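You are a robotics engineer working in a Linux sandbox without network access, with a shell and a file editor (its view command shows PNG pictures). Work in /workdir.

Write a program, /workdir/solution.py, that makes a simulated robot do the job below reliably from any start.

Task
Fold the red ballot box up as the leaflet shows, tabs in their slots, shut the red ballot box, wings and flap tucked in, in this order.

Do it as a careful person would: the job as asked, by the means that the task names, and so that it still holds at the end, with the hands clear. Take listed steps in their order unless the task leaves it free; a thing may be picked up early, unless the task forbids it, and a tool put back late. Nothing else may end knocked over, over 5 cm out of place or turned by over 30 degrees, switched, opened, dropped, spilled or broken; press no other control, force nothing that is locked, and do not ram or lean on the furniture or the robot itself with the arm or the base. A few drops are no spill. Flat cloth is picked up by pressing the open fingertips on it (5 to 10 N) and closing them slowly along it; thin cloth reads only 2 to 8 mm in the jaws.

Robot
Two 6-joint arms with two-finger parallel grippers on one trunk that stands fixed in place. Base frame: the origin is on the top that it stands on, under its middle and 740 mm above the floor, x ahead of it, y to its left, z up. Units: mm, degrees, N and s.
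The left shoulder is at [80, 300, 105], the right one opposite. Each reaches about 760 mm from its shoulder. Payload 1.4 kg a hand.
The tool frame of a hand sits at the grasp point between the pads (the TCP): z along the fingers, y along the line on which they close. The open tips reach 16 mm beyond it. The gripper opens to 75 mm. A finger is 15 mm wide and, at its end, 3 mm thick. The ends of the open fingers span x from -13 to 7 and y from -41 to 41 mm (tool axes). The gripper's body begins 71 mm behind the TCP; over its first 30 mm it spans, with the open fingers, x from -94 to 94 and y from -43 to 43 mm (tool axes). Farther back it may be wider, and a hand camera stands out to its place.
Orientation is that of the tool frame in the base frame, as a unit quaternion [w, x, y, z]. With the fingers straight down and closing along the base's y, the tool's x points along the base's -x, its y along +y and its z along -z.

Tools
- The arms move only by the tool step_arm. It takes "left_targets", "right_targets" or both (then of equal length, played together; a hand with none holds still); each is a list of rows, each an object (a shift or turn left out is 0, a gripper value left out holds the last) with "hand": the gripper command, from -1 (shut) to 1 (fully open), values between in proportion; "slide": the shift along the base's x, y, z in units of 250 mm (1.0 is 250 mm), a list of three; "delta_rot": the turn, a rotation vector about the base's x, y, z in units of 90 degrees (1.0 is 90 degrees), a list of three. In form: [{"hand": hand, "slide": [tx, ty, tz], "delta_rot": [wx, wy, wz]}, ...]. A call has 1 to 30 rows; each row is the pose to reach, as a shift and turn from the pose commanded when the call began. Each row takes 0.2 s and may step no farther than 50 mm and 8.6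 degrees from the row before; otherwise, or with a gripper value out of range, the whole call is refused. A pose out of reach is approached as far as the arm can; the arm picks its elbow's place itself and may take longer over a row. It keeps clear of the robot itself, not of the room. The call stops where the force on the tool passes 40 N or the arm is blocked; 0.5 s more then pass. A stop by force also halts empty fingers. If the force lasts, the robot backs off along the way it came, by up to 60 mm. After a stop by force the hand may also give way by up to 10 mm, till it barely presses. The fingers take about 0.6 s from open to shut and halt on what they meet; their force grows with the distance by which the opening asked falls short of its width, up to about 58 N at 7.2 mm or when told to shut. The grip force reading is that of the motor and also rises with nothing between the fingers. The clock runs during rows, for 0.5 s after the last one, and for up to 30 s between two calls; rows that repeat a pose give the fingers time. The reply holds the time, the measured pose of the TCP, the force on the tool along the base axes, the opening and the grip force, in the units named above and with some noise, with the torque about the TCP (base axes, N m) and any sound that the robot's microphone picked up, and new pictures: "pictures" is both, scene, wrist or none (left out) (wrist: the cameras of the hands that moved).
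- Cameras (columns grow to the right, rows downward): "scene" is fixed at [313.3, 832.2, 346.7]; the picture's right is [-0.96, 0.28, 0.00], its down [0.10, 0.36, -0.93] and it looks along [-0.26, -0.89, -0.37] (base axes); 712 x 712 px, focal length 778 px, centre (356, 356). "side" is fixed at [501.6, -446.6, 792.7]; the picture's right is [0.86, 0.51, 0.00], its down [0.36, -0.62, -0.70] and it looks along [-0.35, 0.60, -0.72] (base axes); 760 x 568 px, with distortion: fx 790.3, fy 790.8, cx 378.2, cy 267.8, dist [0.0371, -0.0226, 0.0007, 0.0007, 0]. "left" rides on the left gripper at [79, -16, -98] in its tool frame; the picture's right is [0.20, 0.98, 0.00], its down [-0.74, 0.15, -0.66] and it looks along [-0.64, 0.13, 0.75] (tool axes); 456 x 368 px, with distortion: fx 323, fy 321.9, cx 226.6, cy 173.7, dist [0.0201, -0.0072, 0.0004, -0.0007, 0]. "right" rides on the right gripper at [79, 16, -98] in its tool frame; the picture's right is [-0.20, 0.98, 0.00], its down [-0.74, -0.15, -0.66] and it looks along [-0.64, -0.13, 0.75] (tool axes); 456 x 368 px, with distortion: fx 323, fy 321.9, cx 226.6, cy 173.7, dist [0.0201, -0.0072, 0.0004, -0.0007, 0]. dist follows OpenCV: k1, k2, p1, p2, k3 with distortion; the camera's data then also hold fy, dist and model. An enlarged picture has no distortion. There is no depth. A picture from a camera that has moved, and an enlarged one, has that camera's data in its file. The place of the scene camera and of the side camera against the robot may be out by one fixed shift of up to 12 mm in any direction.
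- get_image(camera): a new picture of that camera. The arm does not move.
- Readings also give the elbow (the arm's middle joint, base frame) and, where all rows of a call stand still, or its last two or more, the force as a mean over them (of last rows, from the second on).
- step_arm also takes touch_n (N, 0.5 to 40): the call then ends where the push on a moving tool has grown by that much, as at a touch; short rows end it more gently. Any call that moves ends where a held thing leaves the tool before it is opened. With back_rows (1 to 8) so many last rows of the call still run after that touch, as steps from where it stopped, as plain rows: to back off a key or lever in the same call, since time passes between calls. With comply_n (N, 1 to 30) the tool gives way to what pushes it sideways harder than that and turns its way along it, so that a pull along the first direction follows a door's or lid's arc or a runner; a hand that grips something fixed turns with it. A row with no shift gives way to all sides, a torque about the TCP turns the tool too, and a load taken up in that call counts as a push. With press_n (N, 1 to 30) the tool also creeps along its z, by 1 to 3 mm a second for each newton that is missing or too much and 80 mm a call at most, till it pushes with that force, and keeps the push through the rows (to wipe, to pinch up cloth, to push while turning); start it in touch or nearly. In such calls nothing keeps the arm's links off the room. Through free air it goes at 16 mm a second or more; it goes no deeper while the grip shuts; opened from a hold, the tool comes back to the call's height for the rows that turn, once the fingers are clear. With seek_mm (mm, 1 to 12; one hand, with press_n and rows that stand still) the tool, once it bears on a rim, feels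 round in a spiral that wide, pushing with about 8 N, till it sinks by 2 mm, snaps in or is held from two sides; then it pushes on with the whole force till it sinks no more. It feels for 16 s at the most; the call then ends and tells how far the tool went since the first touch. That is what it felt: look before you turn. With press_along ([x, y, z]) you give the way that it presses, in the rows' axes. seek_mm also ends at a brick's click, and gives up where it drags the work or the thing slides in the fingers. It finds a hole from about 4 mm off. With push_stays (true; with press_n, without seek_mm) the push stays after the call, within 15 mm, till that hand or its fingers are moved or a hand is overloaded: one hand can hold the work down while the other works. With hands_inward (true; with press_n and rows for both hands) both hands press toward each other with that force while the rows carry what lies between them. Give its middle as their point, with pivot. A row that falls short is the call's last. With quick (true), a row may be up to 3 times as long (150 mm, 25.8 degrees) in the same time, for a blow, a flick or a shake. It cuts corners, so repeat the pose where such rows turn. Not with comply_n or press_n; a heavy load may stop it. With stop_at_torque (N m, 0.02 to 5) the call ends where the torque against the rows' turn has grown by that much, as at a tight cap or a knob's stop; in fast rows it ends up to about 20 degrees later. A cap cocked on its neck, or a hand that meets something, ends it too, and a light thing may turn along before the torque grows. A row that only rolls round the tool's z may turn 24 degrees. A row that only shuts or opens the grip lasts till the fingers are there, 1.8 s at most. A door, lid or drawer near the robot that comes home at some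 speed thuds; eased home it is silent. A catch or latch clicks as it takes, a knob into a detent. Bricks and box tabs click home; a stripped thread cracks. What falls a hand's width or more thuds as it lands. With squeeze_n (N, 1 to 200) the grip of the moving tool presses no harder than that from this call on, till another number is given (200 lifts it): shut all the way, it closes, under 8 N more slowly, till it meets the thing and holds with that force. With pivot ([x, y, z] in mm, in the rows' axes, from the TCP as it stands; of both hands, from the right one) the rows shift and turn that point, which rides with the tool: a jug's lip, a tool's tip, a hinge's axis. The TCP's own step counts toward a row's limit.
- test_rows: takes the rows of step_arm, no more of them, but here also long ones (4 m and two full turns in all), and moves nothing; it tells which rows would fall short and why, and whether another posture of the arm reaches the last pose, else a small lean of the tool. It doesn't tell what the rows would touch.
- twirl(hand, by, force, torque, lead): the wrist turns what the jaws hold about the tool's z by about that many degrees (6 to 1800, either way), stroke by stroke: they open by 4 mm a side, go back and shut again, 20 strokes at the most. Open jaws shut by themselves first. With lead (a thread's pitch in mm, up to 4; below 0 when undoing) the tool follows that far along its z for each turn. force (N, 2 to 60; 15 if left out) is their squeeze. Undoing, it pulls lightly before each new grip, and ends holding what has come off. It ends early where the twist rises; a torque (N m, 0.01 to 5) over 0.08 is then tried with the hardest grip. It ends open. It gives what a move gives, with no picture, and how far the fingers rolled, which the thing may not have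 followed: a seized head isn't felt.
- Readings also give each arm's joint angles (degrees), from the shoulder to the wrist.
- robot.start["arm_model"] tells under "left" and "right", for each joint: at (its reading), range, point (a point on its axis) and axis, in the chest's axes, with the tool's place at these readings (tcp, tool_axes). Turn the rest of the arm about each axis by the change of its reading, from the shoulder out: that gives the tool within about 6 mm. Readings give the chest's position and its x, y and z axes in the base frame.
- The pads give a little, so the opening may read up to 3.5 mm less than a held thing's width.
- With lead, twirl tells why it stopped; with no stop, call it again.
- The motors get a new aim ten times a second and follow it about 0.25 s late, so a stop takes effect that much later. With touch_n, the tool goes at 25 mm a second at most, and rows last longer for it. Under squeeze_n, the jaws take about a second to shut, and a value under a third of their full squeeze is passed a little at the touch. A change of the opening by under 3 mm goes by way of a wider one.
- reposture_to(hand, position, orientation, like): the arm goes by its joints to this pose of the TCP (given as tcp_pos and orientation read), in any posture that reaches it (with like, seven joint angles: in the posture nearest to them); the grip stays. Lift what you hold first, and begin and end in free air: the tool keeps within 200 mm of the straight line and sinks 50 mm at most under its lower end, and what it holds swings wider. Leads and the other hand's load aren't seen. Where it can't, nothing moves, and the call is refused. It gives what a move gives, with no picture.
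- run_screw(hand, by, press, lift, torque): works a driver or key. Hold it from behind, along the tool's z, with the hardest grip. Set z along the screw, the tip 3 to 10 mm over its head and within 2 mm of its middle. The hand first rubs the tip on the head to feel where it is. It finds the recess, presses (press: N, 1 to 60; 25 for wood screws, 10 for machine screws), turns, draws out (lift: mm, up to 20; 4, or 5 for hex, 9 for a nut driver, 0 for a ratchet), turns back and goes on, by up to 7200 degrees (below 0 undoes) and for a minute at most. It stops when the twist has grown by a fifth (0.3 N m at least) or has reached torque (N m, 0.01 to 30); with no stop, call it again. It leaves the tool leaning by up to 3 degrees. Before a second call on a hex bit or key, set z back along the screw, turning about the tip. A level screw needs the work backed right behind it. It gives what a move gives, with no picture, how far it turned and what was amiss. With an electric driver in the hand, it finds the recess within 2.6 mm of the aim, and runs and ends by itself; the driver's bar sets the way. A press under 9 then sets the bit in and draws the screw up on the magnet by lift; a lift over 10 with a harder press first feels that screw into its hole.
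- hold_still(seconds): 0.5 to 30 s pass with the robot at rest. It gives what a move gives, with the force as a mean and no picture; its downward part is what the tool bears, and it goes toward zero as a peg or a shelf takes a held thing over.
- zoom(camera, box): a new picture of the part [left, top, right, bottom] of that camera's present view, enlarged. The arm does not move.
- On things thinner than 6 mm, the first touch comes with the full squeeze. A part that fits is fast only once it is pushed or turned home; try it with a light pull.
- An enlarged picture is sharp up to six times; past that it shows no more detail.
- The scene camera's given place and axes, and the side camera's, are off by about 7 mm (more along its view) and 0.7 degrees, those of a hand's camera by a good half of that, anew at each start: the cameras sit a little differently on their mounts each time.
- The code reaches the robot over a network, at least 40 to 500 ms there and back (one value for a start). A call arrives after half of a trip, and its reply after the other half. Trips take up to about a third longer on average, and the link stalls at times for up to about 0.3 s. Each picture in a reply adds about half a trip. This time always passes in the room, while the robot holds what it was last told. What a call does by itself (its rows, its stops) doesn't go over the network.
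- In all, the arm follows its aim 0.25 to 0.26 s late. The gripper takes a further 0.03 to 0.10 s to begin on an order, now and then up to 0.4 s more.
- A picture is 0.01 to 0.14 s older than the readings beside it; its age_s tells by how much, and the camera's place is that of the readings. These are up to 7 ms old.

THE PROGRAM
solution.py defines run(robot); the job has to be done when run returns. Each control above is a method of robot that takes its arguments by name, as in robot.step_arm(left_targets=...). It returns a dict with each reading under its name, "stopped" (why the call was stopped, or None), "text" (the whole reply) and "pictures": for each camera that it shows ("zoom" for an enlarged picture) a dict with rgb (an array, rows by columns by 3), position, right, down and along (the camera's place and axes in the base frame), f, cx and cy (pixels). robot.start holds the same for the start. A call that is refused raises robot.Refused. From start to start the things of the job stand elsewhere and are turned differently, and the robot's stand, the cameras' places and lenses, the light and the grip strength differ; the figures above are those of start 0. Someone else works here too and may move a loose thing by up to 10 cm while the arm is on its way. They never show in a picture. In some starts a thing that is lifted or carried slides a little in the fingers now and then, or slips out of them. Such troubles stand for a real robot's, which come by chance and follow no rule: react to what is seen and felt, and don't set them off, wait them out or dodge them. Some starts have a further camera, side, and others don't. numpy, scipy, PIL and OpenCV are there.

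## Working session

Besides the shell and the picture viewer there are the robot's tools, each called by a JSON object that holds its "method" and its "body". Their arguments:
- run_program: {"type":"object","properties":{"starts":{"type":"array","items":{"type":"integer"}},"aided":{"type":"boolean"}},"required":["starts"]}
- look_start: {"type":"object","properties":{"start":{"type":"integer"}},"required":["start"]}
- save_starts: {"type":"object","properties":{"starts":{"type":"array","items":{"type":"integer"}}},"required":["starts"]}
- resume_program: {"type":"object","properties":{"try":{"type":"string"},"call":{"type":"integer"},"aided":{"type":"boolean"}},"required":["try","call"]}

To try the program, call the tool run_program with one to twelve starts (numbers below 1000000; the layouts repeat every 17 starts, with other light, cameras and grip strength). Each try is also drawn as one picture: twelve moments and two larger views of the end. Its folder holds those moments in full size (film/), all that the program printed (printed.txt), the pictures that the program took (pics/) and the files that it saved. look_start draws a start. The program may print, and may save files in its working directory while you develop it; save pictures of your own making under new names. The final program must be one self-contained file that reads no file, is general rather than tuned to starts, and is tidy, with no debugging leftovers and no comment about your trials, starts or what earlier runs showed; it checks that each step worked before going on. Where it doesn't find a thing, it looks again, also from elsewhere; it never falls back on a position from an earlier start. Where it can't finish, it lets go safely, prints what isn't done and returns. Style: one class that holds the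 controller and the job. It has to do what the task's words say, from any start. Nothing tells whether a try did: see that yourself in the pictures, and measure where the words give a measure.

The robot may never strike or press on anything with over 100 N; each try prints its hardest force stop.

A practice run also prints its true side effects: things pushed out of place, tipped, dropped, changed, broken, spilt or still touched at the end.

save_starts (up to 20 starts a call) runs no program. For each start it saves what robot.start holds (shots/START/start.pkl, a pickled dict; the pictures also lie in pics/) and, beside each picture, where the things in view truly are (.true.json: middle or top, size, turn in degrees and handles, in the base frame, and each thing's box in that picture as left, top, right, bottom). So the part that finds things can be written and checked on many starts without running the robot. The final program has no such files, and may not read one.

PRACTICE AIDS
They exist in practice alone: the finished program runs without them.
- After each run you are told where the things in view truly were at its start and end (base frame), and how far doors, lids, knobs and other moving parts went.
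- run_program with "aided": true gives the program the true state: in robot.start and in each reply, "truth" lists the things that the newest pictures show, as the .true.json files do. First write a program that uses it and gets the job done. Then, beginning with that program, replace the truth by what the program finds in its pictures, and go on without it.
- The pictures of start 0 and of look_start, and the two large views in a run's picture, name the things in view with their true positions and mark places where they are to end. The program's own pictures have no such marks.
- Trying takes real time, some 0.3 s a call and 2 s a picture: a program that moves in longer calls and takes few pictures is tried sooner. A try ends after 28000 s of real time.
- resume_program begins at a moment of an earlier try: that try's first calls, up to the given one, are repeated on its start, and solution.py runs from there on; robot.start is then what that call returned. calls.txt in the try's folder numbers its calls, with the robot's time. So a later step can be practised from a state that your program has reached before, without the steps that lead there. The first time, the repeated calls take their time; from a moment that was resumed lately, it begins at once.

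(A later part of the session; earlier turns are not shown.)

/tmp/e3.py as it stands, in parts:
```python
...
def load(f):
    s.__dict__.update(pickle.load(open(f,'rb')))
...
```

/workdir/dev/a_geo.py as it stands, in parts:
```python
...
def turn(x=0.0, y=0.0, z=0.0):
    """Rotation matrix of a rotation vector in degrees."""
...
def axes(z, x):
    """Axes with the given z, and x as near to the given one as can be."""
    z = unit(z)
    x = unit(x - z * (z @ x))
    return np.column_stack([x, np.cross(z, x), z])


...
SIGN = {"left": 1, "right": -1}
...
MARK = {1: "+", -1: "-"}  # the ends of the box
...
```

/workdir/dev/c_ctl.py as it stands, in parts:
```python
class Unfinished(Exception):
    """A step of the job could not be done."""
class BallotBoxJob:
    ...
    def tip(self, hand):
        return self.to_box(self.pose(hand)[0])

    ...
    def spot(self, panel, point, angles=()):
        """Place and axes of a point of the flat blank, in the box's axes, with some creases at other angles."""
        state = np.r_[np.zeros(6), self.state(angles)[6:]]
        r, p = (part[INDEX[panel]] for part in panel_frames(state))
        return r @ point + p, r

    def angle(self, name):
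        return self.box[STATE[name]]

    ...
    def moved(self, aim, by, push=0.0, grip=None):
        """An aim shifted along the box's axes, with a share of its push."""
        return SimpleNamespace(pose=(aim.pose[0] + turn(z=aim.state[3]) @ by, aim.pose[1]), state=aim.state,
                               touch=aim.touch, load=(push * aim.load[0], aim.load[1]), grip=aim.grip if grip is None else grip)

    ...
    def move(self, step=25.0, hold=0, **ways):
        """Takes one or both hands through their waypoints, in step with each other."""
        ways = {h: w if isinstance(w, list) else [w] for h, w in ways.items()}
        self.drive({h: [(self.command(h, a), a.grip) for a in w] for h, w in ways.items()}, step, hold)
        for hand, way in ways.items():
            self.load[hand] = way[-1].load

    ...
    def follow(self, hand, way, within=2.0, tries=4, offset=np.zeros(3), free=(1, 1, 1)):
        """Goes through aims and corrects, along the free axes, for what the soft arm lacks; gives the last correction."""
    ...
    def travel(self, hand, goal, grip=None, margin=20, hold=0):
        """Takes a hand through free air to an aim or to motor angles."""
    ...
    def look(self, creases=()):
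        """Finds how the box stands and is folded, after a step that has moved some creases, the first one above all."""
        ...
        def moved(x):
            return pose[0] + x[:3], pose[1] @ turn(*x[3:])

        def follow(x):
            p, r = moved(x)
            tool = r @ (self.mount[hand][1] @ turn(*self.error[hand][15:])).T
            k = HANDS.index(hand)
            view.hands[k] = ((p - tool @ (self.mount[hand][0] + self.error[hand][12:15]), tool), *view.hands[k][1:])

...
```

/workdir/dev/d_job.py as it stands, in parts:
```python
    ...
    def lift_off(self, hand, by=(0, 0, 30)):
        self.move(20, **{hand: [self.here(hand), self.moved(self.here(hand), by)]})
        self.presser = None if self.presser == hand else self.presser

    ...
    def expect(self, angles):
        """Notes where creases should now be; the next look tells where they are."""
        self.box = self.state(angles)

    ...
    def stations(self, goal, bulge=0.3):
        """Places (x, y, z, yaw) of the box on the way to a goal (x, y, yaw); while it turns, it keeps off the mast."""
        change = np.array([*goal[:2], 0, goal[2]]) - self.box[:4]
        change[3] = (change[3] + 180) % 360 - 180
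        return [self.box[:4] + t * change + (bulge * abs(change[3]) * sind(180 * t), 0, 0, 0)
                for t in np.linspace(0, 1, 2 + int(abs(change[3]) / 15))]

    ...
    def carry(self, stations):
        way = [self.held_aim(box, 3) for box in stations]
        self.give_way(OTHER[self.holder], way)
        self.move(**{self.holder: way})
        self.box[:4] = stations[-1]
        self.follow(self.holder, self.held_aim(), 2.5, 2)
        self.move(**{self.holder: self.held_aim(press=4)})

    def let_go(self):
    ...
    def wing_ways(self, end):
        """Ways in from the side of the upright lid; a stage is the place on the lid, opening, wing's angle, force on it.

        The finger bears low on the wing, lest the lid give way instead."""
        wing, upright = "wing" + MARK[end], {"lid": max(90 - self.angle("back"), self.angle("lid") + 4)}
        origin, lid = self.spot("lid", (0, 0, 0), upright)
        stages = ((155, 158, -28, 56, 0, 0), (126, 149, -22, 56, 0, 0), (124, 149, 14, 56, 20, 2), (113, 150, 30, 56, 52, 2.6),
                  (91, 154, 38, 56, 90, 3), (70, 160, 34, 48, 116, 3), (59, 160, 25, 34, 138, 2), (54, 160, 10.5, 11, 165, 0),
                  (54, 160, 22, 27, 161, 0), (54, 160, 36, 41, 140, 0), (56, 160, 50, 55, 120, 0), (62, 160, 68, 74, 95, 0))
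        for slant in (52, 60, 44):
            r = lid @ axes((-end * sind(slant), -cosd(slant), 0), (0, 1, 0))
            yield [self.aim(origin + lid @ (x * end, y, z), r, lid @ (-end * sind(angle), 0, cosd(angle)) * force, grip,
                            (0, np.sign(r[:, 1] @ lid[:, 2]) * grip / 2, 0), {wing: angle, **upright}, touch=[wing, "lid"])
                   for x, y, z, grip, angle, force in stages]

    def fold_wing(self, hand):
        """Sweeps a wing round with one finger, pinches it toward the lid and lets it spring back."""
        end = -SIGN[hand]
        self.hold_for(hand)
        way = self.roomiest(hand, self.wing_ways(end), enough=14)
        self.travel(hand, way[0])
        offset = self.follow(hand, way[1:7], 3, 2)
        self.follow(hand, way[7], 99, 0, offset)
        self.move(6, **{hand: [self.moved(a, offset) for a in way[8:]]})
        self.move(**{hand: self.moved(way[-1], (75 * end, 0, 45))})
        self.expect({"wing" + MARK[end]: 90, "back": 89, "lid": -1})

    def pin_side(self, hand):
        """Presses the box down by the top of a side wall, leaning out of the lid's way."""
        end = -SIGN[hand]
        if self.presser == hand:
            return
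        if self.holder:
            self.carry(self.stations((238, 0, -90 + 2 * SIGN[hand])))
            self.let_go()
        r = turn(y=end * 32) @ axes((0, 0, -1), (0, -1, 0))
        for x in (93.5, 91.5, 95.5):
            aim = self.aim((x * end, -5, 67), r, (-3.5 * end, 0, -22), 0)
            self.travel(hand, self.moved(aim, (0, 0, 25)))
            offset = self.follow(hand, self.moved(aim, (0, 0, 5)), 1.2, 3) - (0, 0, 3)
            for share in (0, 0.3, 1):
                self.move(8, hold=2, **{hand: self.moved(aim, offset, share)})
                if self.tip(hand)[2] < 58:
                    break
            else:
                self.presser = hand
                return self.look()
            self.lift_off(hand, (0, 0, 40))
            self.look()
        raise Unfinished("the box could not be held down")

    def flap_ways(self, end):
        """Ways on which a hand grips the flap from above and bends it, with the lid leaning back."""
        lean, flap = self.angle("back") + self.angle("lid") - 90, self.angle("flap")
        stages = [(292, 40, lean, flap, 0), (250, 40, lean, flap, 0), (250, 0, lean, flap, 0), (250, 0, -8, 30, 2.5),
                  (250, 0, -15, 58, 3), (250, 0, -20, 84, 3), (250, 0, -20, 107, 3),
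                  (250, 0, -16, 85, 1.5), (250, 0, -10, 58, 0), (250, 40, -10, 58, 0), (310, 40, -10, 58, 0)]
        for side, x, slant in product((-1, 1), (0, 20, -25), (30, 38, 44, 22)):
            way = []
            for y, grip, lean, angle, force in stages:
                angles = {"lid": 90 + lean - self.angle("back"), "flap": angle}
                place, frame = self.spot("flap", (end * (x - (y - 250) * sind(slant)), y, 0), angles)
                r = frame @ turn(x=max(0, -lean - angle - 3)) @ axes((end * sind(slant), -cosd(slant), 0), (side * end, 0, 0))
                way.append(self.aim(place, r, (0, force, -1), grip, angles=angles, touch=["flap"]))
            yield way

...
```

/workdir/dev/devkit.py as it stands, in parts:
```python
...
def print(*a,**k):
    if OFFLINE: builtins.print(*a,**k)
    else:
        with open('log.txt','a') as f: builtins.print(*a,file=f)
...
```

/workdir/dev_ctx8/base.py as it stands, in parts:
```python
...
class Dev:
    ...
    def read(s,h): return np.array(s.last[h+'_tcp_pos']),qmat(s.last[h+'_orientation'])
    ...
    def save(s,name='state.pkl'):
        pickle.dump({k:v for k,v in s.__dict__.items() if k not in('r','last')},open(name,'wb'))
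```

```bash
cd /workdir && ls runs/061_start24 | head -30 | tr '\n' ' '; grep -n "stages = ((155" -A2 runs/061_start24/*.py dev/d_job.py 2>/dev/null; sed -n '/STEP a wing/,/STEP the flap/p' runs/061_start24/log.txt | grep -v '^ see' | cut -c1-130 | head -40; sed -n 135,192p dev/a_geo.py
```

```text
calls.txt ck_052.pkl ck_070.pkl ck_116.pkl ck_165.pkl ck_219.pkl ck_238.pkl ck_256.pkl ck_264.pkl ck_290.pkl ck_335.pkl ck_351.pkl ck_366.pkl ck_391.pkl ck_411.pkl ck_428.pkl ck_cal.pkl film film.png log.txt look_070.pkl look_089.pkl look_116.pkl look_128.pkl look_165.pkl look_179.pkl look_187.pkl look_199.pkl look_219.pkl look_238.pkl dev/d_job.py:424:        stages = ((155, 158, -28, 56, 0, 0), (126, 149, -22, 56, 0, 0), (124, 149, 14, 56, 20, 2), (113, 150, 30, 56, 52, 2.6),
dev/d_job.py-425-                  (91, 154, 38, 56, 90, 3), (70, 160, 34, 48, 116, 3), (59, 160, 25, 34, 138, 2), (54, 160, 10.5, 11, 165, 0),
dev/d_job.py-426-                  (54, 160, 22, 27, 161, 0), (54, 160, 36, 41, 140, 0), (56, 160, 50, 55, 120, 0), (62, 160, 68, 74, 95, 0))
STEP a wing is not folded in ['wing+'] t 817.8 real 1308
 plan right [16,166,167,68,87,15,266] z [-79,-0,-62] x [-62,0,79] q [17,13,116,56,37,95] 0.1s
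 lack[-1,1,4]off[0,0,0]#393 R[121,110,101]f[1,1,0]g56 [236,8,2] -75/0 
 lack[0,-4,2]off[-1,1,3]#394 R[120,79,103]f[2,3,-1]g56 [236,7,2] -75/1 B=91 w+=14
 lack[-7,-6,-0]off[-1,-3,4]#395 R[117,63,105]f[4,4,-1]g56 [235,6,3] -76/1 B=91 L=14 w+=18
 lack[-4,-11,-5]off[-6,-7,4]#396 R[92,62,110]f[5,5,1]g56 [232,10,2] -75/1 B=91 L=22 w+=12
 lack[-1,-7,-7]off[-9,-17,0]#397 R[71,58,112]f[7,5,1]g47 [231,9,2] -75/1 B=91 L=24 w+=16
 lack[-0,-3,-4]off[-10,-22,-5]#398 R[59,56,109]f[7,5,2]g34 [231,9,2] -75/0 B=91 L=23 w+=18
 lack[-0,-3,-4]off[-10,-24,-9]#399 R[59,55,109]f[7,4,4]g34 [231,9,2] -75/0 
 lack[-0,-3,-3]off[-10,-25,-12]#400 R[59,56,108]f[6,5,4]g34 [231,9,2] -75/0 B=91 L=24 w+=18
 lack[3,6,1]off[-11,-25,-14]#401 R[51,50,103]f[5,4,4]g12 [231,10,2] -75/0 B=91 L=23 w+=19
TEXT 402 ['the left forearm leant on something, up to 11 N']
TEXT 403 ['the left forearm leant on something, up to 9 N']
look#411 L[-44,-53,25]f[-1,-2,5]g2 [227,4,2] -77/0 B=91 L=4 w+=6
STEP a wing is not folded in ['wing+'] t 856.8 real 1386
 plan right [29,147,147,66,86,15,242] z [-79,0,-62] x [-62,-0,79] q [17,8,123,52,37,99] 0.1s
 lack[-3,-1,4]off[0,0,0]#413 R[123,107,101]f[1,2,1]g56 [228,5,2] -76/0 
 lack[0,-2,2]off[-2,-1,3]#414 R[120,72,103]f[1,3,-1]g56 [228,4,2] -77/0 B=91 L=12 w+=15
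 lack[-5,-6,-1]off[-2,-3,5]#415 R[115,58,106]f[4,4,-1]g56 [227,3,2] -77/0 B=91 L=21 w+=24
 lack[-5,-16,-7]off[-7,-7,4]#416 R[93,62,112]f[7,6,2]g55 [226,6,2] -77/0 B=91 L=25 w+=17
TEXT 417 ['the left forearm leant on something, up to 7 N']
 lack[-1,-13,-9]off[-11,-17,-2]#417 R[71,59,114]f[10,6,4]g47 [226,7,2] -77/0 B=91 L=26 P=-3 w+=18
TEXT 418 ['the left forearm leant on something, up to 4 N']
 lack[0,-9,-7]off[-12,-25,-10]#418 R[59,57,112]f[9,6,6]g34 [226,7,2] -77/0 B=91 L=26 P=-2 w+=20
 lack[2,-9,-7]off[-12,-25,-15]#419 R[57,57,112]f[9,5,6]g34 [226,7,2] -77/0 B=91 L=26 P=-2 w+=21
 lack[2,-10,-7]off[-10,-25,-21]#420 R[57,57,112]f[7,5,8]g34 [226,7,2] -77/0 
 lack[3,-2,1]off[-8,-25,-25]#421 R[51,52,104]f[6,4,7]g12 [226,7,2] -77/0 B=91 L=26 P=-3 w+=20
TEXT 422 ['the left forearm leant on something, up to 9 N']
TEXT 423 ['the left forearm leant on something, up to 9 N']
TEXT 424 ['the left forearm leant on something, up to 6 N']
look#428 L[-44,-53,25]f[-0,-1,4]g2 [228,3,2] -77/0 B=91 L=5 fe+=90 be+=90? o+=90 t+=94 i+=86 w+=9
STEP a wing is not folded in ['wing+'] t 894.4 real 1446
 plan right [29,146,146,66,86,15,241] z [-79,-0,-62] x [-62,0,79] q [17,8,123,52,37,98] 0.1s
 lack[-2,-1,3]off[0,0,0]#431 R[122,105,102]f[2,1,-0]g56 [230,4,2] -76/0 
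 lack[2,-3,1]off[-2,-0,3]#432 R[118,72,104]f[1,3,-0]g56 [230,4,2] -77/0 B=91 L=13 fe+=90 be+=90? o+=90 t+=94 i+=86 w+=20
 lack[-3,-6,-1]off[-0,-3,4]#433 R[113,56,106]f[4,4,0]g56 [229,3,2] -77/0 B=91 L=23 fe+=90 be+=90? o+=90 t+=94 i+=86 w+=29
TEXT 434 ['the left forearm leant on something, up to 5 N']
 lack[-6,-15,-9]off[-2,-7,2]#434 R[94,60,114]f[6,6,2]g56 [228,4,2] -77/0 B=91 L=27 P=-2 fe+=90 be+=90? o+=90 t+=94 i+=86 w+=25
TEXT 435 ['the left forearm leant on something, up to 8 N']
 lack[-4,-13,-10]off[-7,-17,-5]#435 R[74,58,115]f[10,7,4]g47 [228,5,2] -77/0 B=91 L=28 P=-4 fe+=90 be+=90? o+=90 t+=94 i+=86 w+=17

def block(xs, ys, zs):
    return np.array([[x, y, z] for x in xs for y in ys for z in zs], float)


# One finger, from its tip back: (z, how far it reaches toward -x, thickness).
FINGER = [(0, -6, 2), (-20, -23, 5.5), (-50, -50, 17), (-68, -88, 26), (-87, -92, 26)]
FINGER_BLOCKS = [np.vstack([block((x, 7), (0, t), (z,)) for z, x, t in pair]) for pair in zip(FINGER, FINGER[1:])]
PALM = block((-94, 12), (-48, 48), (-87, -117))
FINGER_HULLS = [ConvexHull(b).equations for b in FINGER_BLOCKS]
PALM_HULL = ConvexHull(PALM).equations
# The mast and the plates under the arms, as rods (end, end, radius).
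STAND = ([((0, 0, 5), (0, 0, 35), 52), ((0, 0, 50), (0, 0, 85), 38), ((0, 0, 80), (-170, 0, 650), 22)]
         + [((x, 211 * s, 44), (x, 389 * s, 44), 14) for x in (41, 62, 83) for s in (1, -1)])


def arm_rods(hand, q, error):
    """The arm behind the palm as rods (end, end, radius)."""
    (p, r), pts, lines = chain(hand, q + error[6:12])
    side, ahead, y = lines[1], SIGN[hand] * lines[4], -16 * SIGN[hand]
    knee = pts[2] + turn(*(side * -63)) @ unit(pts[3] - pts[2]) * 60
    rods = [(pts[0] - [0, 0, 100], pts[0], 42), (pts[1] - 15 * side, pts[1] + 15 * side, 46), (pts[1], pts[2], 42),
            (pts[2] - 28 * side, pts[2] + 28 * side, 52), (pts[2], knee, 56), (knee, pts[3], 44),
            (pts[3] - 12 * side, pts[3] + 12 * side, 42), (pts[3], pts[4], 38), (pts[4], pts[4] + 75 * ahead, 40),
            (p + r @ [-44, 0, -125], pts[4], 32), (p + r @ [-20, 0, -141], p + r @ [80, y, -124], 7),
            (p + r @ [85, y, -121], p + r @ [87, y, -123], 19)]
    stand = turn(*error[3:6])
    return [(*(SHOULDER[hand] + error[:3] + stand @ (e - SHOULDER[hand]) for e in (a, b)), size) for a, b, size in rods]


def balls_of(rods):
    """Rods as rows of (x, y, z, radius)."""
    ends = np.array([[[*a, size], [*b, size]] for a, b, size in rods], float)
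    counts = 1 + (np.linalg.norm(ends[:, 1] - ends[:, 0], axis=1) / ends[:, 0, 3].clip(15)).astype(int)
    return np.vstack([a + np.arange(n + 1)[:, None] / n * (b - a) for (a, b), n in zip(ends, counts)])


FINGER_SKIN = np.array([[x, y, -z] for z in (0, 7, 14, 21, 30, 40, 50, 59, 68, 78)
                        for reach, thick in [[np.interp(z, [-f[0] for f in FINGER], [f[k] for f in FINGER]) for k in (1, 2)]]
                        for x in np.linspace(reach, 6.5, 2 + int(-reach / 14)) for y in (0, thick)])
BLADE_SKIN = np.array([[x, y, -z] for z in range(0, 69, 2)
                       for reach, thick in [[np.interp(z, [-f[0] for f in FINGER], [f[k] for f in FINGER]) for k in (1, 2)]]
                       for x in (reach, 6.5) for y in (-thick, thick)])
PALM_SKIN = block(np.linspace(-94, 12, 7), np.linspace(-48, 48, 7), (-87, -117))
STAND_BALLS = balls_of(STAND)
NO_ARM = (np.array([[0, 0, 1e4, 0]]),) * 2


def hand_skin(pose, opening):
    """Points on fingers and palm as rows of (x, y, z, 0)."""
    finger = FINGER_SKIN + [0, opening / 2, 0]
    points = np.vstack([finger, finger * [1, -1, 1], PALM_SKIN]) @ pose[1].T + pose[0]
    return np.column_stack([points, np.zeros(len(points))])


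def gap(a, b):
    """Least distance between two sets of balls."""
    return (cdist(a[:, :3], b[:, :3]) - a[:, 3:] - b[:, 3]).min()
```

```bash
cd /workdir && grep -h "^found" runs/06[0-2]*/log.txt | sed 's/.*\] \[/[/' | sort | uniq -c; grep  "^still False" runs/*/log.txt | head; for r in runs/06[0-2]*; do echo $r $(grep '^found\|^still' $r/log.txt | tr '\n' ' ' | cut -c1-200); done; grep -h "^TEXT" runs/06[12]*/log.txt | sed 's/TEXT [0-9]* //; s/[0-9]\+/N/g' | sort | uniq -c | sort -rn | head -20
```

```text
     20 ['scene', 'side']
runs/060_start27
runs/061_start18 found [136. -16. 0. 78.] [133.0, -30.0, 2.0] ['scene', 'side'] still True 29 [133.0, -30.0, 2.0] still True 52 [133.0, -30.0, 2.0]
runs/061_start19 found [180. -24. 0. 111.] [182.0, -31.0, 2.0] ['scene', 'side'] still True 29 [182.0, -31.0, 2.0] still True 52 [182.0, -31.0, 2.0]
runs/061_start24 found [200. 60. 0. 66.] [189.0, 48.0, 2.0] ['scene', 'side'] still True 29 [189.0, 48.0, 2.0] still True 52 [189.0, 48.0, 2.0]
runs/061_start25 found [208. -8. 0. 72.] [216.0, -7.0, 2.0] ['scene', 'side'] still True 29 [216.0, -7.0, 2.0] still True 52 [216.0, -7.0, 2.0]
runs/061_start27 found [180. -40. 0. 54.] [173.0, -49.0, 2.0] ['scene', 'side'] still True 30 [173.0, -49.0, 2.0] still True 54 [173.0, -49.0, 2.0]
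runs/061_start29 found [152. -48. 0. 102.] [155.0, -46.0, 2.0] ['scene', 'side'] still True 29 [155.0, -46.0, 2.0] still True 52 [155.0, -46.0, 2.0]
runs/061_start30 found [172. -40. 0. 75.] [164.0, -16.0, 2.0] ['scene', 'side'] still True 29 [164.0, -16.0, 2.0] still True 52 [164.0, -16.0, 2.0]
runs/061_start32 found [120. -20. 0. 75.] [158.0, -35.0, 2.0] ['scene', 'side'] still True 29 [158.0, -35.0, 2.0] still True 53 [158.0, -35.0, 2.0]
runs/061_start34 found [220. 196. 0. 120.] [216.0, 196.0, 2.0] ['scene', 'side'] still True 29 [216.0, 196.0, 2.0] still True 52 [216.0, 196.0, 2.0]
runs/061_start39 found [224. 92. 0. 114.] [218.0, 98.0, 2.0] ['scene', 'side'] still True 30 [218.0, 98.0, 2.0] still True 54 [218.0, 98.0, 2.0]
runs/062_start18 found [136. -16. 0. 78.] [133.0, -30.0, 2.0] ['scene', 'side'] still True 29 [133.0, -30.0, 2.0] still True 52 [133.0, -30.0, 2.0]
runs/062_start24 found [200. 60. 0. 66.] [189.0, 48.0, 2.0] ['scene', 'side'] still True 29 [189.0, 48.0, 2.0] still True 52 [189.0, 48.0, 2.0]
runs/062_start25 found [208. -8. 0. 72.] [216.0, -7.0, 2.0] ['scene', 'side'] still True 29 [216.0, -7.0, 2.0] still True 52 [216.0, -7.0, 2.0]
runs/062_start28 found [176. 32. 0. 81.] [186.0, 17.0, 2.0] ['scene', 'side'] still True 29 [186.0, 17.0, 2.0] still True 52 [186.0, 17.0, 2.0]
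runs/062_start29 found [152. -48. 0. 102.] [155.0, -46.0, 2.0] ['scene', 'side'] still True 29 [155.0, -46.0, 2.0] still True 52 [155.0, -46.0, 2.0]
runs/062_start30 found [172. -40. 0. 75.] [164.0, -16.0, 2.0] ['scene', 'side'] still True 29 [164.0, -16.0, 2.0] still True 52 [164.0, -16.0, 2.0]
runs/062_start31 found [168. 40. 0. 108.] [164.0, 55.0, 2.0] ['scene', 'side'] still True 31 [164.0, 55.0, 2.0] still True 55 [164.0, 55.0, 2.0]
runs/062_start33 found [176. 112. 0. 90.] [167.0, 83.0, 2.0] ['scene', 'side'] still True 30 [167.0, 83.0, 2.0] still True 54 [167.0, 83.0, 2.0]
runs/062_start34 found [220. 196. 0. 120.] [216.0, 196.0, 2.0] ['scene', 'side'] still True 29 [216.0, 196.0, 2.0] still True 52 [216.0, 196.0, 2.0]
runs/062_start35 found [140. -20. 0. 81.] [133.0, -30.0, 2.0] ['scene', 'side'] still True 30 [133.0, -30.0, 2.0] still True 53 [133.0, -30.0, 2.0]
     38 ['heard: click, click']
     34 ['the left forearm leant on something, up to N N']
      4 ['stopped in row N (right hand): the held thing left the tool; the commanded pose is now the measured one']
      2 ['stopped in row N (left hand): the held thing left the tool; the commanded pose is now the measured one']
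      1 ['stopped in row N (left hand): the force on the tool passed its limit at N N (the readings are from after the stop); the commanded pose is now the measured one']
```

```bash
cd /workdir && for i in $(seq 0 16); do echo $i $(ls shots/$i/pics/*.png | xargs -n1 basename | tr '\n' ' '); done; python3 - <<'E'
p='/workdir/dev/d_job.py';s=open(p).read()
old=s[s.index('        wing, upright = "wing" + MARK[end], {"lid": max(90'):s.index('        for slant in (52, 60, 44):')]
new='''        wing, upright = "wing" + MARK[end], {"back": 91, "lid": self.angle("lid") + 6}
        origin, lid = self.spot("lid", (0, 0, 0), upright)
        stages = ((155, 158, -28, 56, 0, 0), (124, 151, -22, 56, 0, 0), (122, 151, 12, 56, 19, 2), (109, 153, 26, 56, 50, 2.8),
                  (90, 156, 34, 56, 86, 3), (70, 160, 33, 48, 116, 3), (59, 160, 25, 34, 138, 2), (54, 160, 10.5, 11, 165, 0),
                  (54, 160, 22, 27, 161, 0), (54, 160, 36, 41, 140, 0), (56, 160, 50, 55, 120, 0), (62, 160, 68, 74, 95, 0))
'''
s=s.replace(old,new)
s=s.replace('''self.expect({"wing" + MARK[end]: 90, "back": 89, "lid": -1})''','''self.expect({"wing" + MARK[end]: 88, "back": 90})''')
old=s[s.index('    def pin_side(self, hand):'):s.index('    def flap_ways(self, end):')]
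new='''    def pin_side(self, hand):
        """Presses the box down by the top of a side wall, out of the lid's way; sets the fingers anew if they have slid."""
        end, x = -SIGN[hand], 94
        if self.holder:
            self.carry(self.stations((238, 0, -90 + 2 * SIGN[hand])))
            self.let_go()
        for leeway in (3.5, 3.5, 4.5, 6, 8):
            if self.presser == hand:
                slid = end * self.tip(hand)[0] - 88  # under this load the fingers read some millimetres inward
                if abs(slid) < leeway and self.tip(hand)[2] > 62:
                    return
                x = np.clip(x - 1.5 * np.sign(slid), 91, 97)
                self.lift_off(hand, (0, 0, 40))
                self.look()
            aim = self.aim((x * end, -5, 67), turn(y=end * 32) @ axes((0, 0, -1), (0, -1, 0)), (-3 * end, 0, -22), 0)
            self.travel(hand, self.moved(aim, (0, 0, 25)))
            offset = self.follow(hand, self.moved(aim, (0, 0, 5)), 1.2, 3) - (0, 0, 3)
            self.presser = hand
            for share in (0, 0.3, 1):
                if self.tip(hand)[2] > 58:
                    self.move(8, hold=2, **{hand: self.moved(aim, offset, share)})
            if self.tip(hand)[2] > 58:
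                self.look()
        raise Unfinished("the box could not be held down")

'''
s=s.replace(old,new)
open(p,'w').write(s)
E
```

```text
0 000_left.png 000_right.png 000_scene.png 000_side.png
1 000_left.png 000_right.png 000_scene.png 000_side.png
2 000_left.png 000_right.png 000_scene.png 000_side.png
3 000_left.png 000_right.png 000_scene.png 000_side.png
4 000_left.png 000_right.png 000_scene.png 000_side.png
5 000_left.png 000_right.png 000_scene.png 000_side.png
6 000_left.png 000_right.png 000_scene.png 000_side.png
7 000_left.png 000_right.png 000_scene.png 000_side.png
8 000_left.png 000_right.png 000_scene.png 000_side.png
9 000_left.png 000_right.png 000_scene.png 000_side.png
10 000_left.png 000_right.png 000_scene.png 000_side.png
11 000_left.png 000_right.png 000_scene.png 000_side.png
12 000_left.png 000_right.png 000_scene.png 000_side.png
13 000_left.png 000_right.png 000_scene.png 000_side.png
14 000_left.png 000_right.png 000_scene.png 000_side.png
15 000_left.png 000_right.png 000_scene.png 000_side.png
16 000_left.png 000_right.png 000_scene.png 000_side.png
```

```bash
cd /workdir && ./mk && python3 - <<'E'
from PIL import Image
import numpy as np
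a=[Image.open(f'shots/4/pics/000_{n}.png').convert('RGB') for n in ('scene','side','left','right')]
W=Image.new('RGB',(712+760,568+368+0))
W.paste(a[0],(0,0));W.paste(a[1],(712,0));W.paste(a[2].resize((380,307)),(712,568));W.paste(a[3].resize((380,307)),(712+380,568));W.save('pics/m.png')
E
cat shots/4/pics/000_scene.json; python3 -c "
import json
for x in json.load(open('/workdir/shots/4/pics/000_side.true.json')):print(str(x)[:200])" | head -30
```

```text
{"position": [-727.1, 621.7, 585.9], "right": [-0.5406, -0.8413, 0.0], "down": [-0.3313, 0.2129, -0.9192], "along": [0.7733, -0.4969, -0.3938], "f": 978.1, "cx": 356.0, "cy": 356.0, "age_s": 0.117}time_s
things
```

View /workdir/pics/m.png

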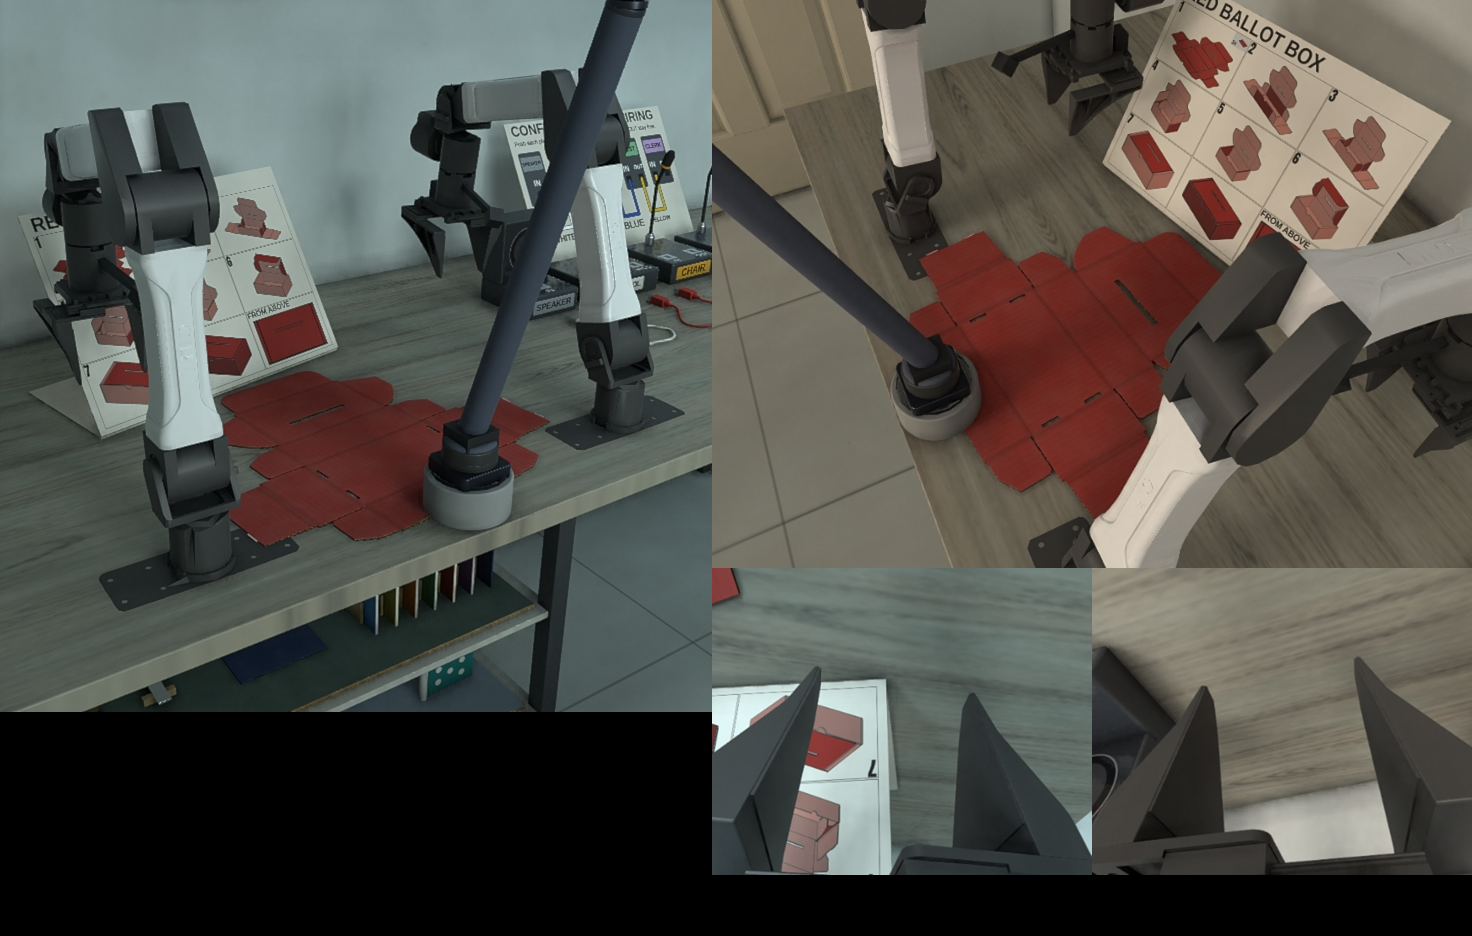

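```bash
cd /workdir && python3 - <<'E'
import json,glob
for i in range(17):
    T={}
    for f in glob.glob(f'shots/{i}/pics/*.true.json'):
        for x in json.load(open(f))['things']:
            T[x['name']]=x
    print(i,[(n,{k:v for k,v in x.items() if k in('centre','size','yaw','top')}) for n,x in T.items() if not n.startswith('red ballot box ')])
E
grep -n "^LOW\|^HIGH\|^HOME\|^SWEEP\|^GIVE\|^FLEX" dev/a_geo.py
```

```text
0 [('red ballot box', {'centre': [216.0, 196.0, 2.0], 'size': [196.0, 113.0, 3.0], 'yaw': 118.0})]
1 [('red ballot box', {'centre': [133.0, -30.0, 2.0], 'size': [196.0, 113.0, 3.0], 'yaw': 78.0})]
2 [('red ballot box', {'centre': [182.0, -31.0, 2.0], 'size': [196.0, 113.0, 3.0], 'yaw': 110.0})]
3 [('red ballot box', {'centre': [138.0, 46.0, 2.0], 'size': [196.0, 113.0, 3.0], 'yaw': 86.0})]
4 [('red ballot box', {'centre': [127.0, 11.0, 2.0], 'size': [196.0, 113.0, 3.0], 'yaw': -83.0}), ('loudspeaker', {'centre': [463.0, -500.0, 76.0], 'size': [110.0, 130.0, 152.0], 'yaw': -90.0}), ('white plug', {'centre': [335.0, -501.0, 7.0], 'size': [15.0, 15.0, 69.0], 'yaw': -90.0}), ('ballot box leaflet', {'centre': [511.0, 115.0, 133.0], 'size': [420.0, 193.0, 265.0], 'yaw': -77.0})]
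5 [('red ballot box', {'centre': [218.0, 98.0, 2.0], 'size': [196.0, 113.0, 3.0], 'yaw': 114.0})]
6 [('red ballot box', {'centre': [186.0, 63.0, 2.0], 'size': [196.0, 113.0, 3.0], 'yaw': 111.0})]
7 [('red ballot box', {'centre': [189.0, 48.0, 2.0], 'size': [196.0, 113.0, 3.0], 'yaw': 68.0})]
8 [('red ballot box', {'centre': [216.0, -7.0, 2.0], 'size': [196.0, 113.0, 3.0], 'yaw': 73.0})]
9 [('red ballot box', {'centre': [214.0, 124.0, 2.0], 'size': [196.0, 113.0, 3.0], 'yaw': 72.0})]
10 [('red ballot box', {'centre': [173.0, -49.0, 2.0], 'size': [196.0, 113.0, 3.0], 'yaw': 54.0})]
11 [('red ballot box', {'centre': [186.0, 17.0, 2.0], 'size': [196.0, 113.0, 3.0], 'yaw': 80.0})]
12 [('red ballot box', {'centre': [155.0, -46.0, 2.0], 'size': [196.0, 113.0, 3.0], 'yaw': 103.0})]
13 [('red ballot box', {'centre': [164.0, -16.0, 2.0], 'size': [196.0, 113.0, 3.0], 'yaw': 77.0})]
14 [('red ballot box', {'centre': [164.0, 55.0, 2.0], 'size': [196.0, 113.0, 3.0], 'yaw': 109.0})]
15 [('red ballot box', {'centre': [158.0, -35.0, 2.0], 'size': [196.0, 113.0, 3.0], 'yaw': 79.0})]
16 [('red ballot box', {'centre': [167.0, 83.0, 2.0], 'size': [196.0, 113.0, 3.0], 'yaw': 89.0})]
53:LOW = np.array([-148, -88, 2, -88, 2, -118.0])
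54:HIGH = np.array([173, 118, 175, 88, 178, 118.0])
55:HOME = np.array([0, 15, 82, 78, 90, 0.0])
58:GIVE = np.degrees(1 / np.array([80, 80, 80, 10, 10, 10.0]))  # servo, degrees per N m
59:FLEX = np.array([0.09, 0.09, 0.08, 0.9, 1.3, 0.9])           # behind the motors, degrees per N m
202:SWEEP = np.array([6, 6, 5.5, 4.5, 3.5, 1.8])  # about how far the hand goes, mm per degree of each joint
```

```bash
cd /workdir && python3 - <<'E'
from PIL import Image
W=Image.new('RGB',(6*260,3*260))
for i in range(17):
    W.paste(Image.open(f'shots/{i}/pics/000_scene.png').convert('RGB').resize((260,260)),(i%6*260,i//6*260))
W.save('pics/m.png')
E
sed -n 50,132p dev/a_geo.py; sed -n 193,254p dev/a_geo.py
```

```text
SIGN = {"left": 1, "right": -1}
OTHER = {"left": "right", "right": "left"}
SHOULDER = {h: np.array([60.0, 300.0 * SIGN[h], 105.0]) for h in HANDS}
LOW = np.array([-148, -88, 2, -88, 2, -118.0])
HIGH = np.array([173, 118, 175, 88, 178, 118.0])
HOME = np.array([0, 15, 82, 78, 90, 0.0])
DOWN = np.diag([-1.0, 1.0, -1.0])
TIP = 16.0                                                  # fingertips beyond the TCP
GIVE = np.degrees(1 / np.array([80, 80, 80, 10, 10, 10.0]))  # servo, degrees per N m
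FLEX = np.array([0.09, 0.09, 0.08, 0.9, 1.3, 0.9])           # behind the motors, degrees per N m


def chain(hand, q):
    """Tool pose, a point on each joint's axis, and those axes."""
    s = SIGN[hand]
    r = turn(z=-s * q[0])
    p1 = SHOULDER[hand] + 20 * r[:, 0]
    side = r[:, 1]
    p2 = p1 + r @ turn(y=q[1]) @ [0, 0, 264]
    p3 = p2 + r @ turn(y=q[1] + q[2] - 90) @ [245, 0, 60]
    r = r @ turn(y=q[1] + q[2] + q[3] - 180)
    p4, ahead = p3 - 73.9 * r[:, 2], r[:, 0]
    r = r @ turn(x=s * (q[4] - 90)) @ turn(z=s * q[5])
    return ((p4 + r @ [-44, 0, -166.4 - TIP], r @ DOWN), np.array([SHOULDER[hand], p1, p2, p3, p4, p4]),
            np.array([[0, 0, -s], side, side, side, s * ahead, s * r[:, 2]]))


def joints_for(hand, pose):
    """Joint angles for a tool pose; out of reach, those of the stretched arm."""
    s, (p, r) = SIGN[hand], pose
    wrist = p - (166.4 + TIP) * r[:, 2] - 44 * r[:, 0] - SHOULDER[hand]
    azimuth = np.degrees(np.arctan2(wrist[1], wrist[0]))
    m = turn(z=-azimuth) @ r @ DOWN
    pitch, yaw, roll = np.degrees([np.arctan2(m[0, 2], m[2, 2]), -np.arcsin(np.clip(m[1, 2], -1, 1)),
                                   np.arctan2(m[1, 0], m[1, 1])])
    out, up = np.hypot(*wrist[:2]) - 20 + 73.9 * sind(pitch), wrist[2] + 73.9 * cosd(pitch)
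    fore = np.hypot(245, 60)
    bend = np.arccos(np.clip((out ** 2 + up ** 2 - 264 ** 2 - fore ** 2) / (2 * 264 * fore), -1, 1))
    shoulder = np.degrees(np.arctan2(out, up) - np.arctan2(fore * np.sin(bend), 264 + fore * np.cos(bend)))
    elbow = np.degrees(bend + np.arctan2(60, 245))
    return np.array([-s * azimuth, shoulder, elbow, (pitch - shoulder - elbow) % 360 - 180, 90 + s * yaw, s * roll])


def joint_room(q):
    return min((q - LOW).min(), (HIGH - q).min(), q[2] - 20)


def wrist_reach(q):
    """How far the wrist is from the first joint's axis, near which the arm would swing round."""
    return 20 + 264 * sind(q[1]) + 245 * sind(q[1] + q[2]) - 60 * cosd(q[1] + q[2]) + 73.9 * sind(q[1] + q[2] + q[3])


def torques(hand, q, force, at=(0, 0, 0)):
    """Joint torques (N m) of a force at a point of the tool."""
    (p, r), points, lines = chain(hand, q)
    return (np.cross(p + r @ at - points, force) * lines).sum(1) / 1000


def sag(hand, q):
    """How far the arm's own weight bends each joint."""
    (p, r), pts, lines = chain(hand, q)
    where = np.array([(pts[1] + pts[2]) / 2, (pts[2] + pts[3]) / 2,
                      (pts[3] + pts[4]) / 2 + 30 * SIGN[hand] * lines[4], pts[4] + 20 * r[:, 2],
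                      p + r @ [-40, 0, -116]])
    weight = 9.81 * np.array([1.47, 0.98, 0.47, 0.4, 0.55])
    load = np.zeros(6)
    for j in range(1, 6):
        lever = weight[j - 1:] @ (where[j - 1:] - pts[j])
        load[j] = (lever[0] * lines[j, 1] - lever[1] * lines[j, 0]) / 1000
    return FLEX * load


def true_pose(hand, q, error, bent=None):
    """Where the tool is at motor angles q; error: stand shift, stand turn, joint offsets."""
    p, r = chain(hand, q + error[6:12] + (sag(hand, q) if bent is None else bent))[0]
    stand = turn(*error[3:6])
    return SHOULDER[hand] + error[:3] + stand @ (p - SHOULDER[hand]), stand @ r


def motor_angles(hand, pose, error):
    """The inverse of true_pose."""
    stand = turn(*error[3:6]).T
    q = joints_for(hand, (SHOULDER[hand] + stand @ (pose[0] - SHOULDER[hand] - error[:3]), stand @ pose[1]))


def arm_shape(hand, q, opening, error):
    """Balls that cover an arm: its root, its forearm, and its hand with the wrist."""
    rods = arm_rods(hand, q, error)
    return (balls_of(rods[:3]), balls_of(rods[3:6]),
            np.vstack([hand_skin(true_pose(hand, q, error, 0), opening), balls_of(rods[6:])]))


SWEEP = np.array([6, 6, 5.5, 4.5, 3.5, 1.8])  # about how far the hand goes, mm per degree of each joint


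def free_way(start, goal, is_free):
    """Joint angles to pass on a free way from start to goal (two growing trees, then short cuts), or None."""
    random = np.random.default_rng(0)

    def reach(a, b, most=np.inf):
        """How far it is free from a toward b."""
        count = int(np.linalg.norm((b - a) * SWEEP) / 11) + 1
        for k in range(count):
            if k >= most or not is_free(a + (b - a) * (k + 1) / count):
                return a + (b - a) * k / count
        return b

    def grow(tree, target, most):
        branch = min(tree, key=lambda way: np.linalg.norm((way[-1] - target) * SWEEP))
        end = reach(branch[-1], target, most)
        if not np.array_equal(end, branch[-1]):
            branch = branch + [end]
            tree.append(branch)
        return branch

    trees, way = [[[start]], [[goal]]], [start, goal] if reach(start, goal) is goal else None
    for k in range(0 if way else 600):
        near = start + (goal - start) * random.uniform() + random.normal(size=6) * (140 + k / 2) / SWEEP
        one = grow(trees[k % 2], np.clip(near, LOW + 4, HIGH - 4), 10)
        two = grow(trees[1 - k % 2], one[-1], np.inf)
        if np.array_equal(one[-1], two[-1]):
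            way = two + one[-2::-1] if k % 2 else one + two[-2::-1]
            break
    if way is None:
        return None
    short, k = [], 0
    while k < len(way) - 1:
        k = next(j for j in range(len(way) - 1, k, -1) if j == k + 1 or reach(way[k], way[j]) is way[j])
        short.append(way[k])
    return short


def tool_turns(leans):
    """Tool axes that lean from straight down by these angles, to all sides and with any roll."""
    return [turn(lean * cosd(side), lean * sind(side)) @ turn(z=roll) @ DOWN
            for lean in leans for side in range(0, 360, 30 if lean else 360) for roll in range(0, 360, 45)]


def blade_turns(inward, leans, slants=(0, 20, -20, 40, -40)):
    """Tool axes whose flat side faces a direction, leaning back from it and slanting across it."""
    across = np.cross(inward, (0, 0, 1))
    return [axes(cosd(slant) * (sind(lean) * np.array(inward) - [0, 0, cosd(lean)]) + sind(slant) * across, side * across)
            for lean in leans for slant in slants for side in (1, -1)]
```

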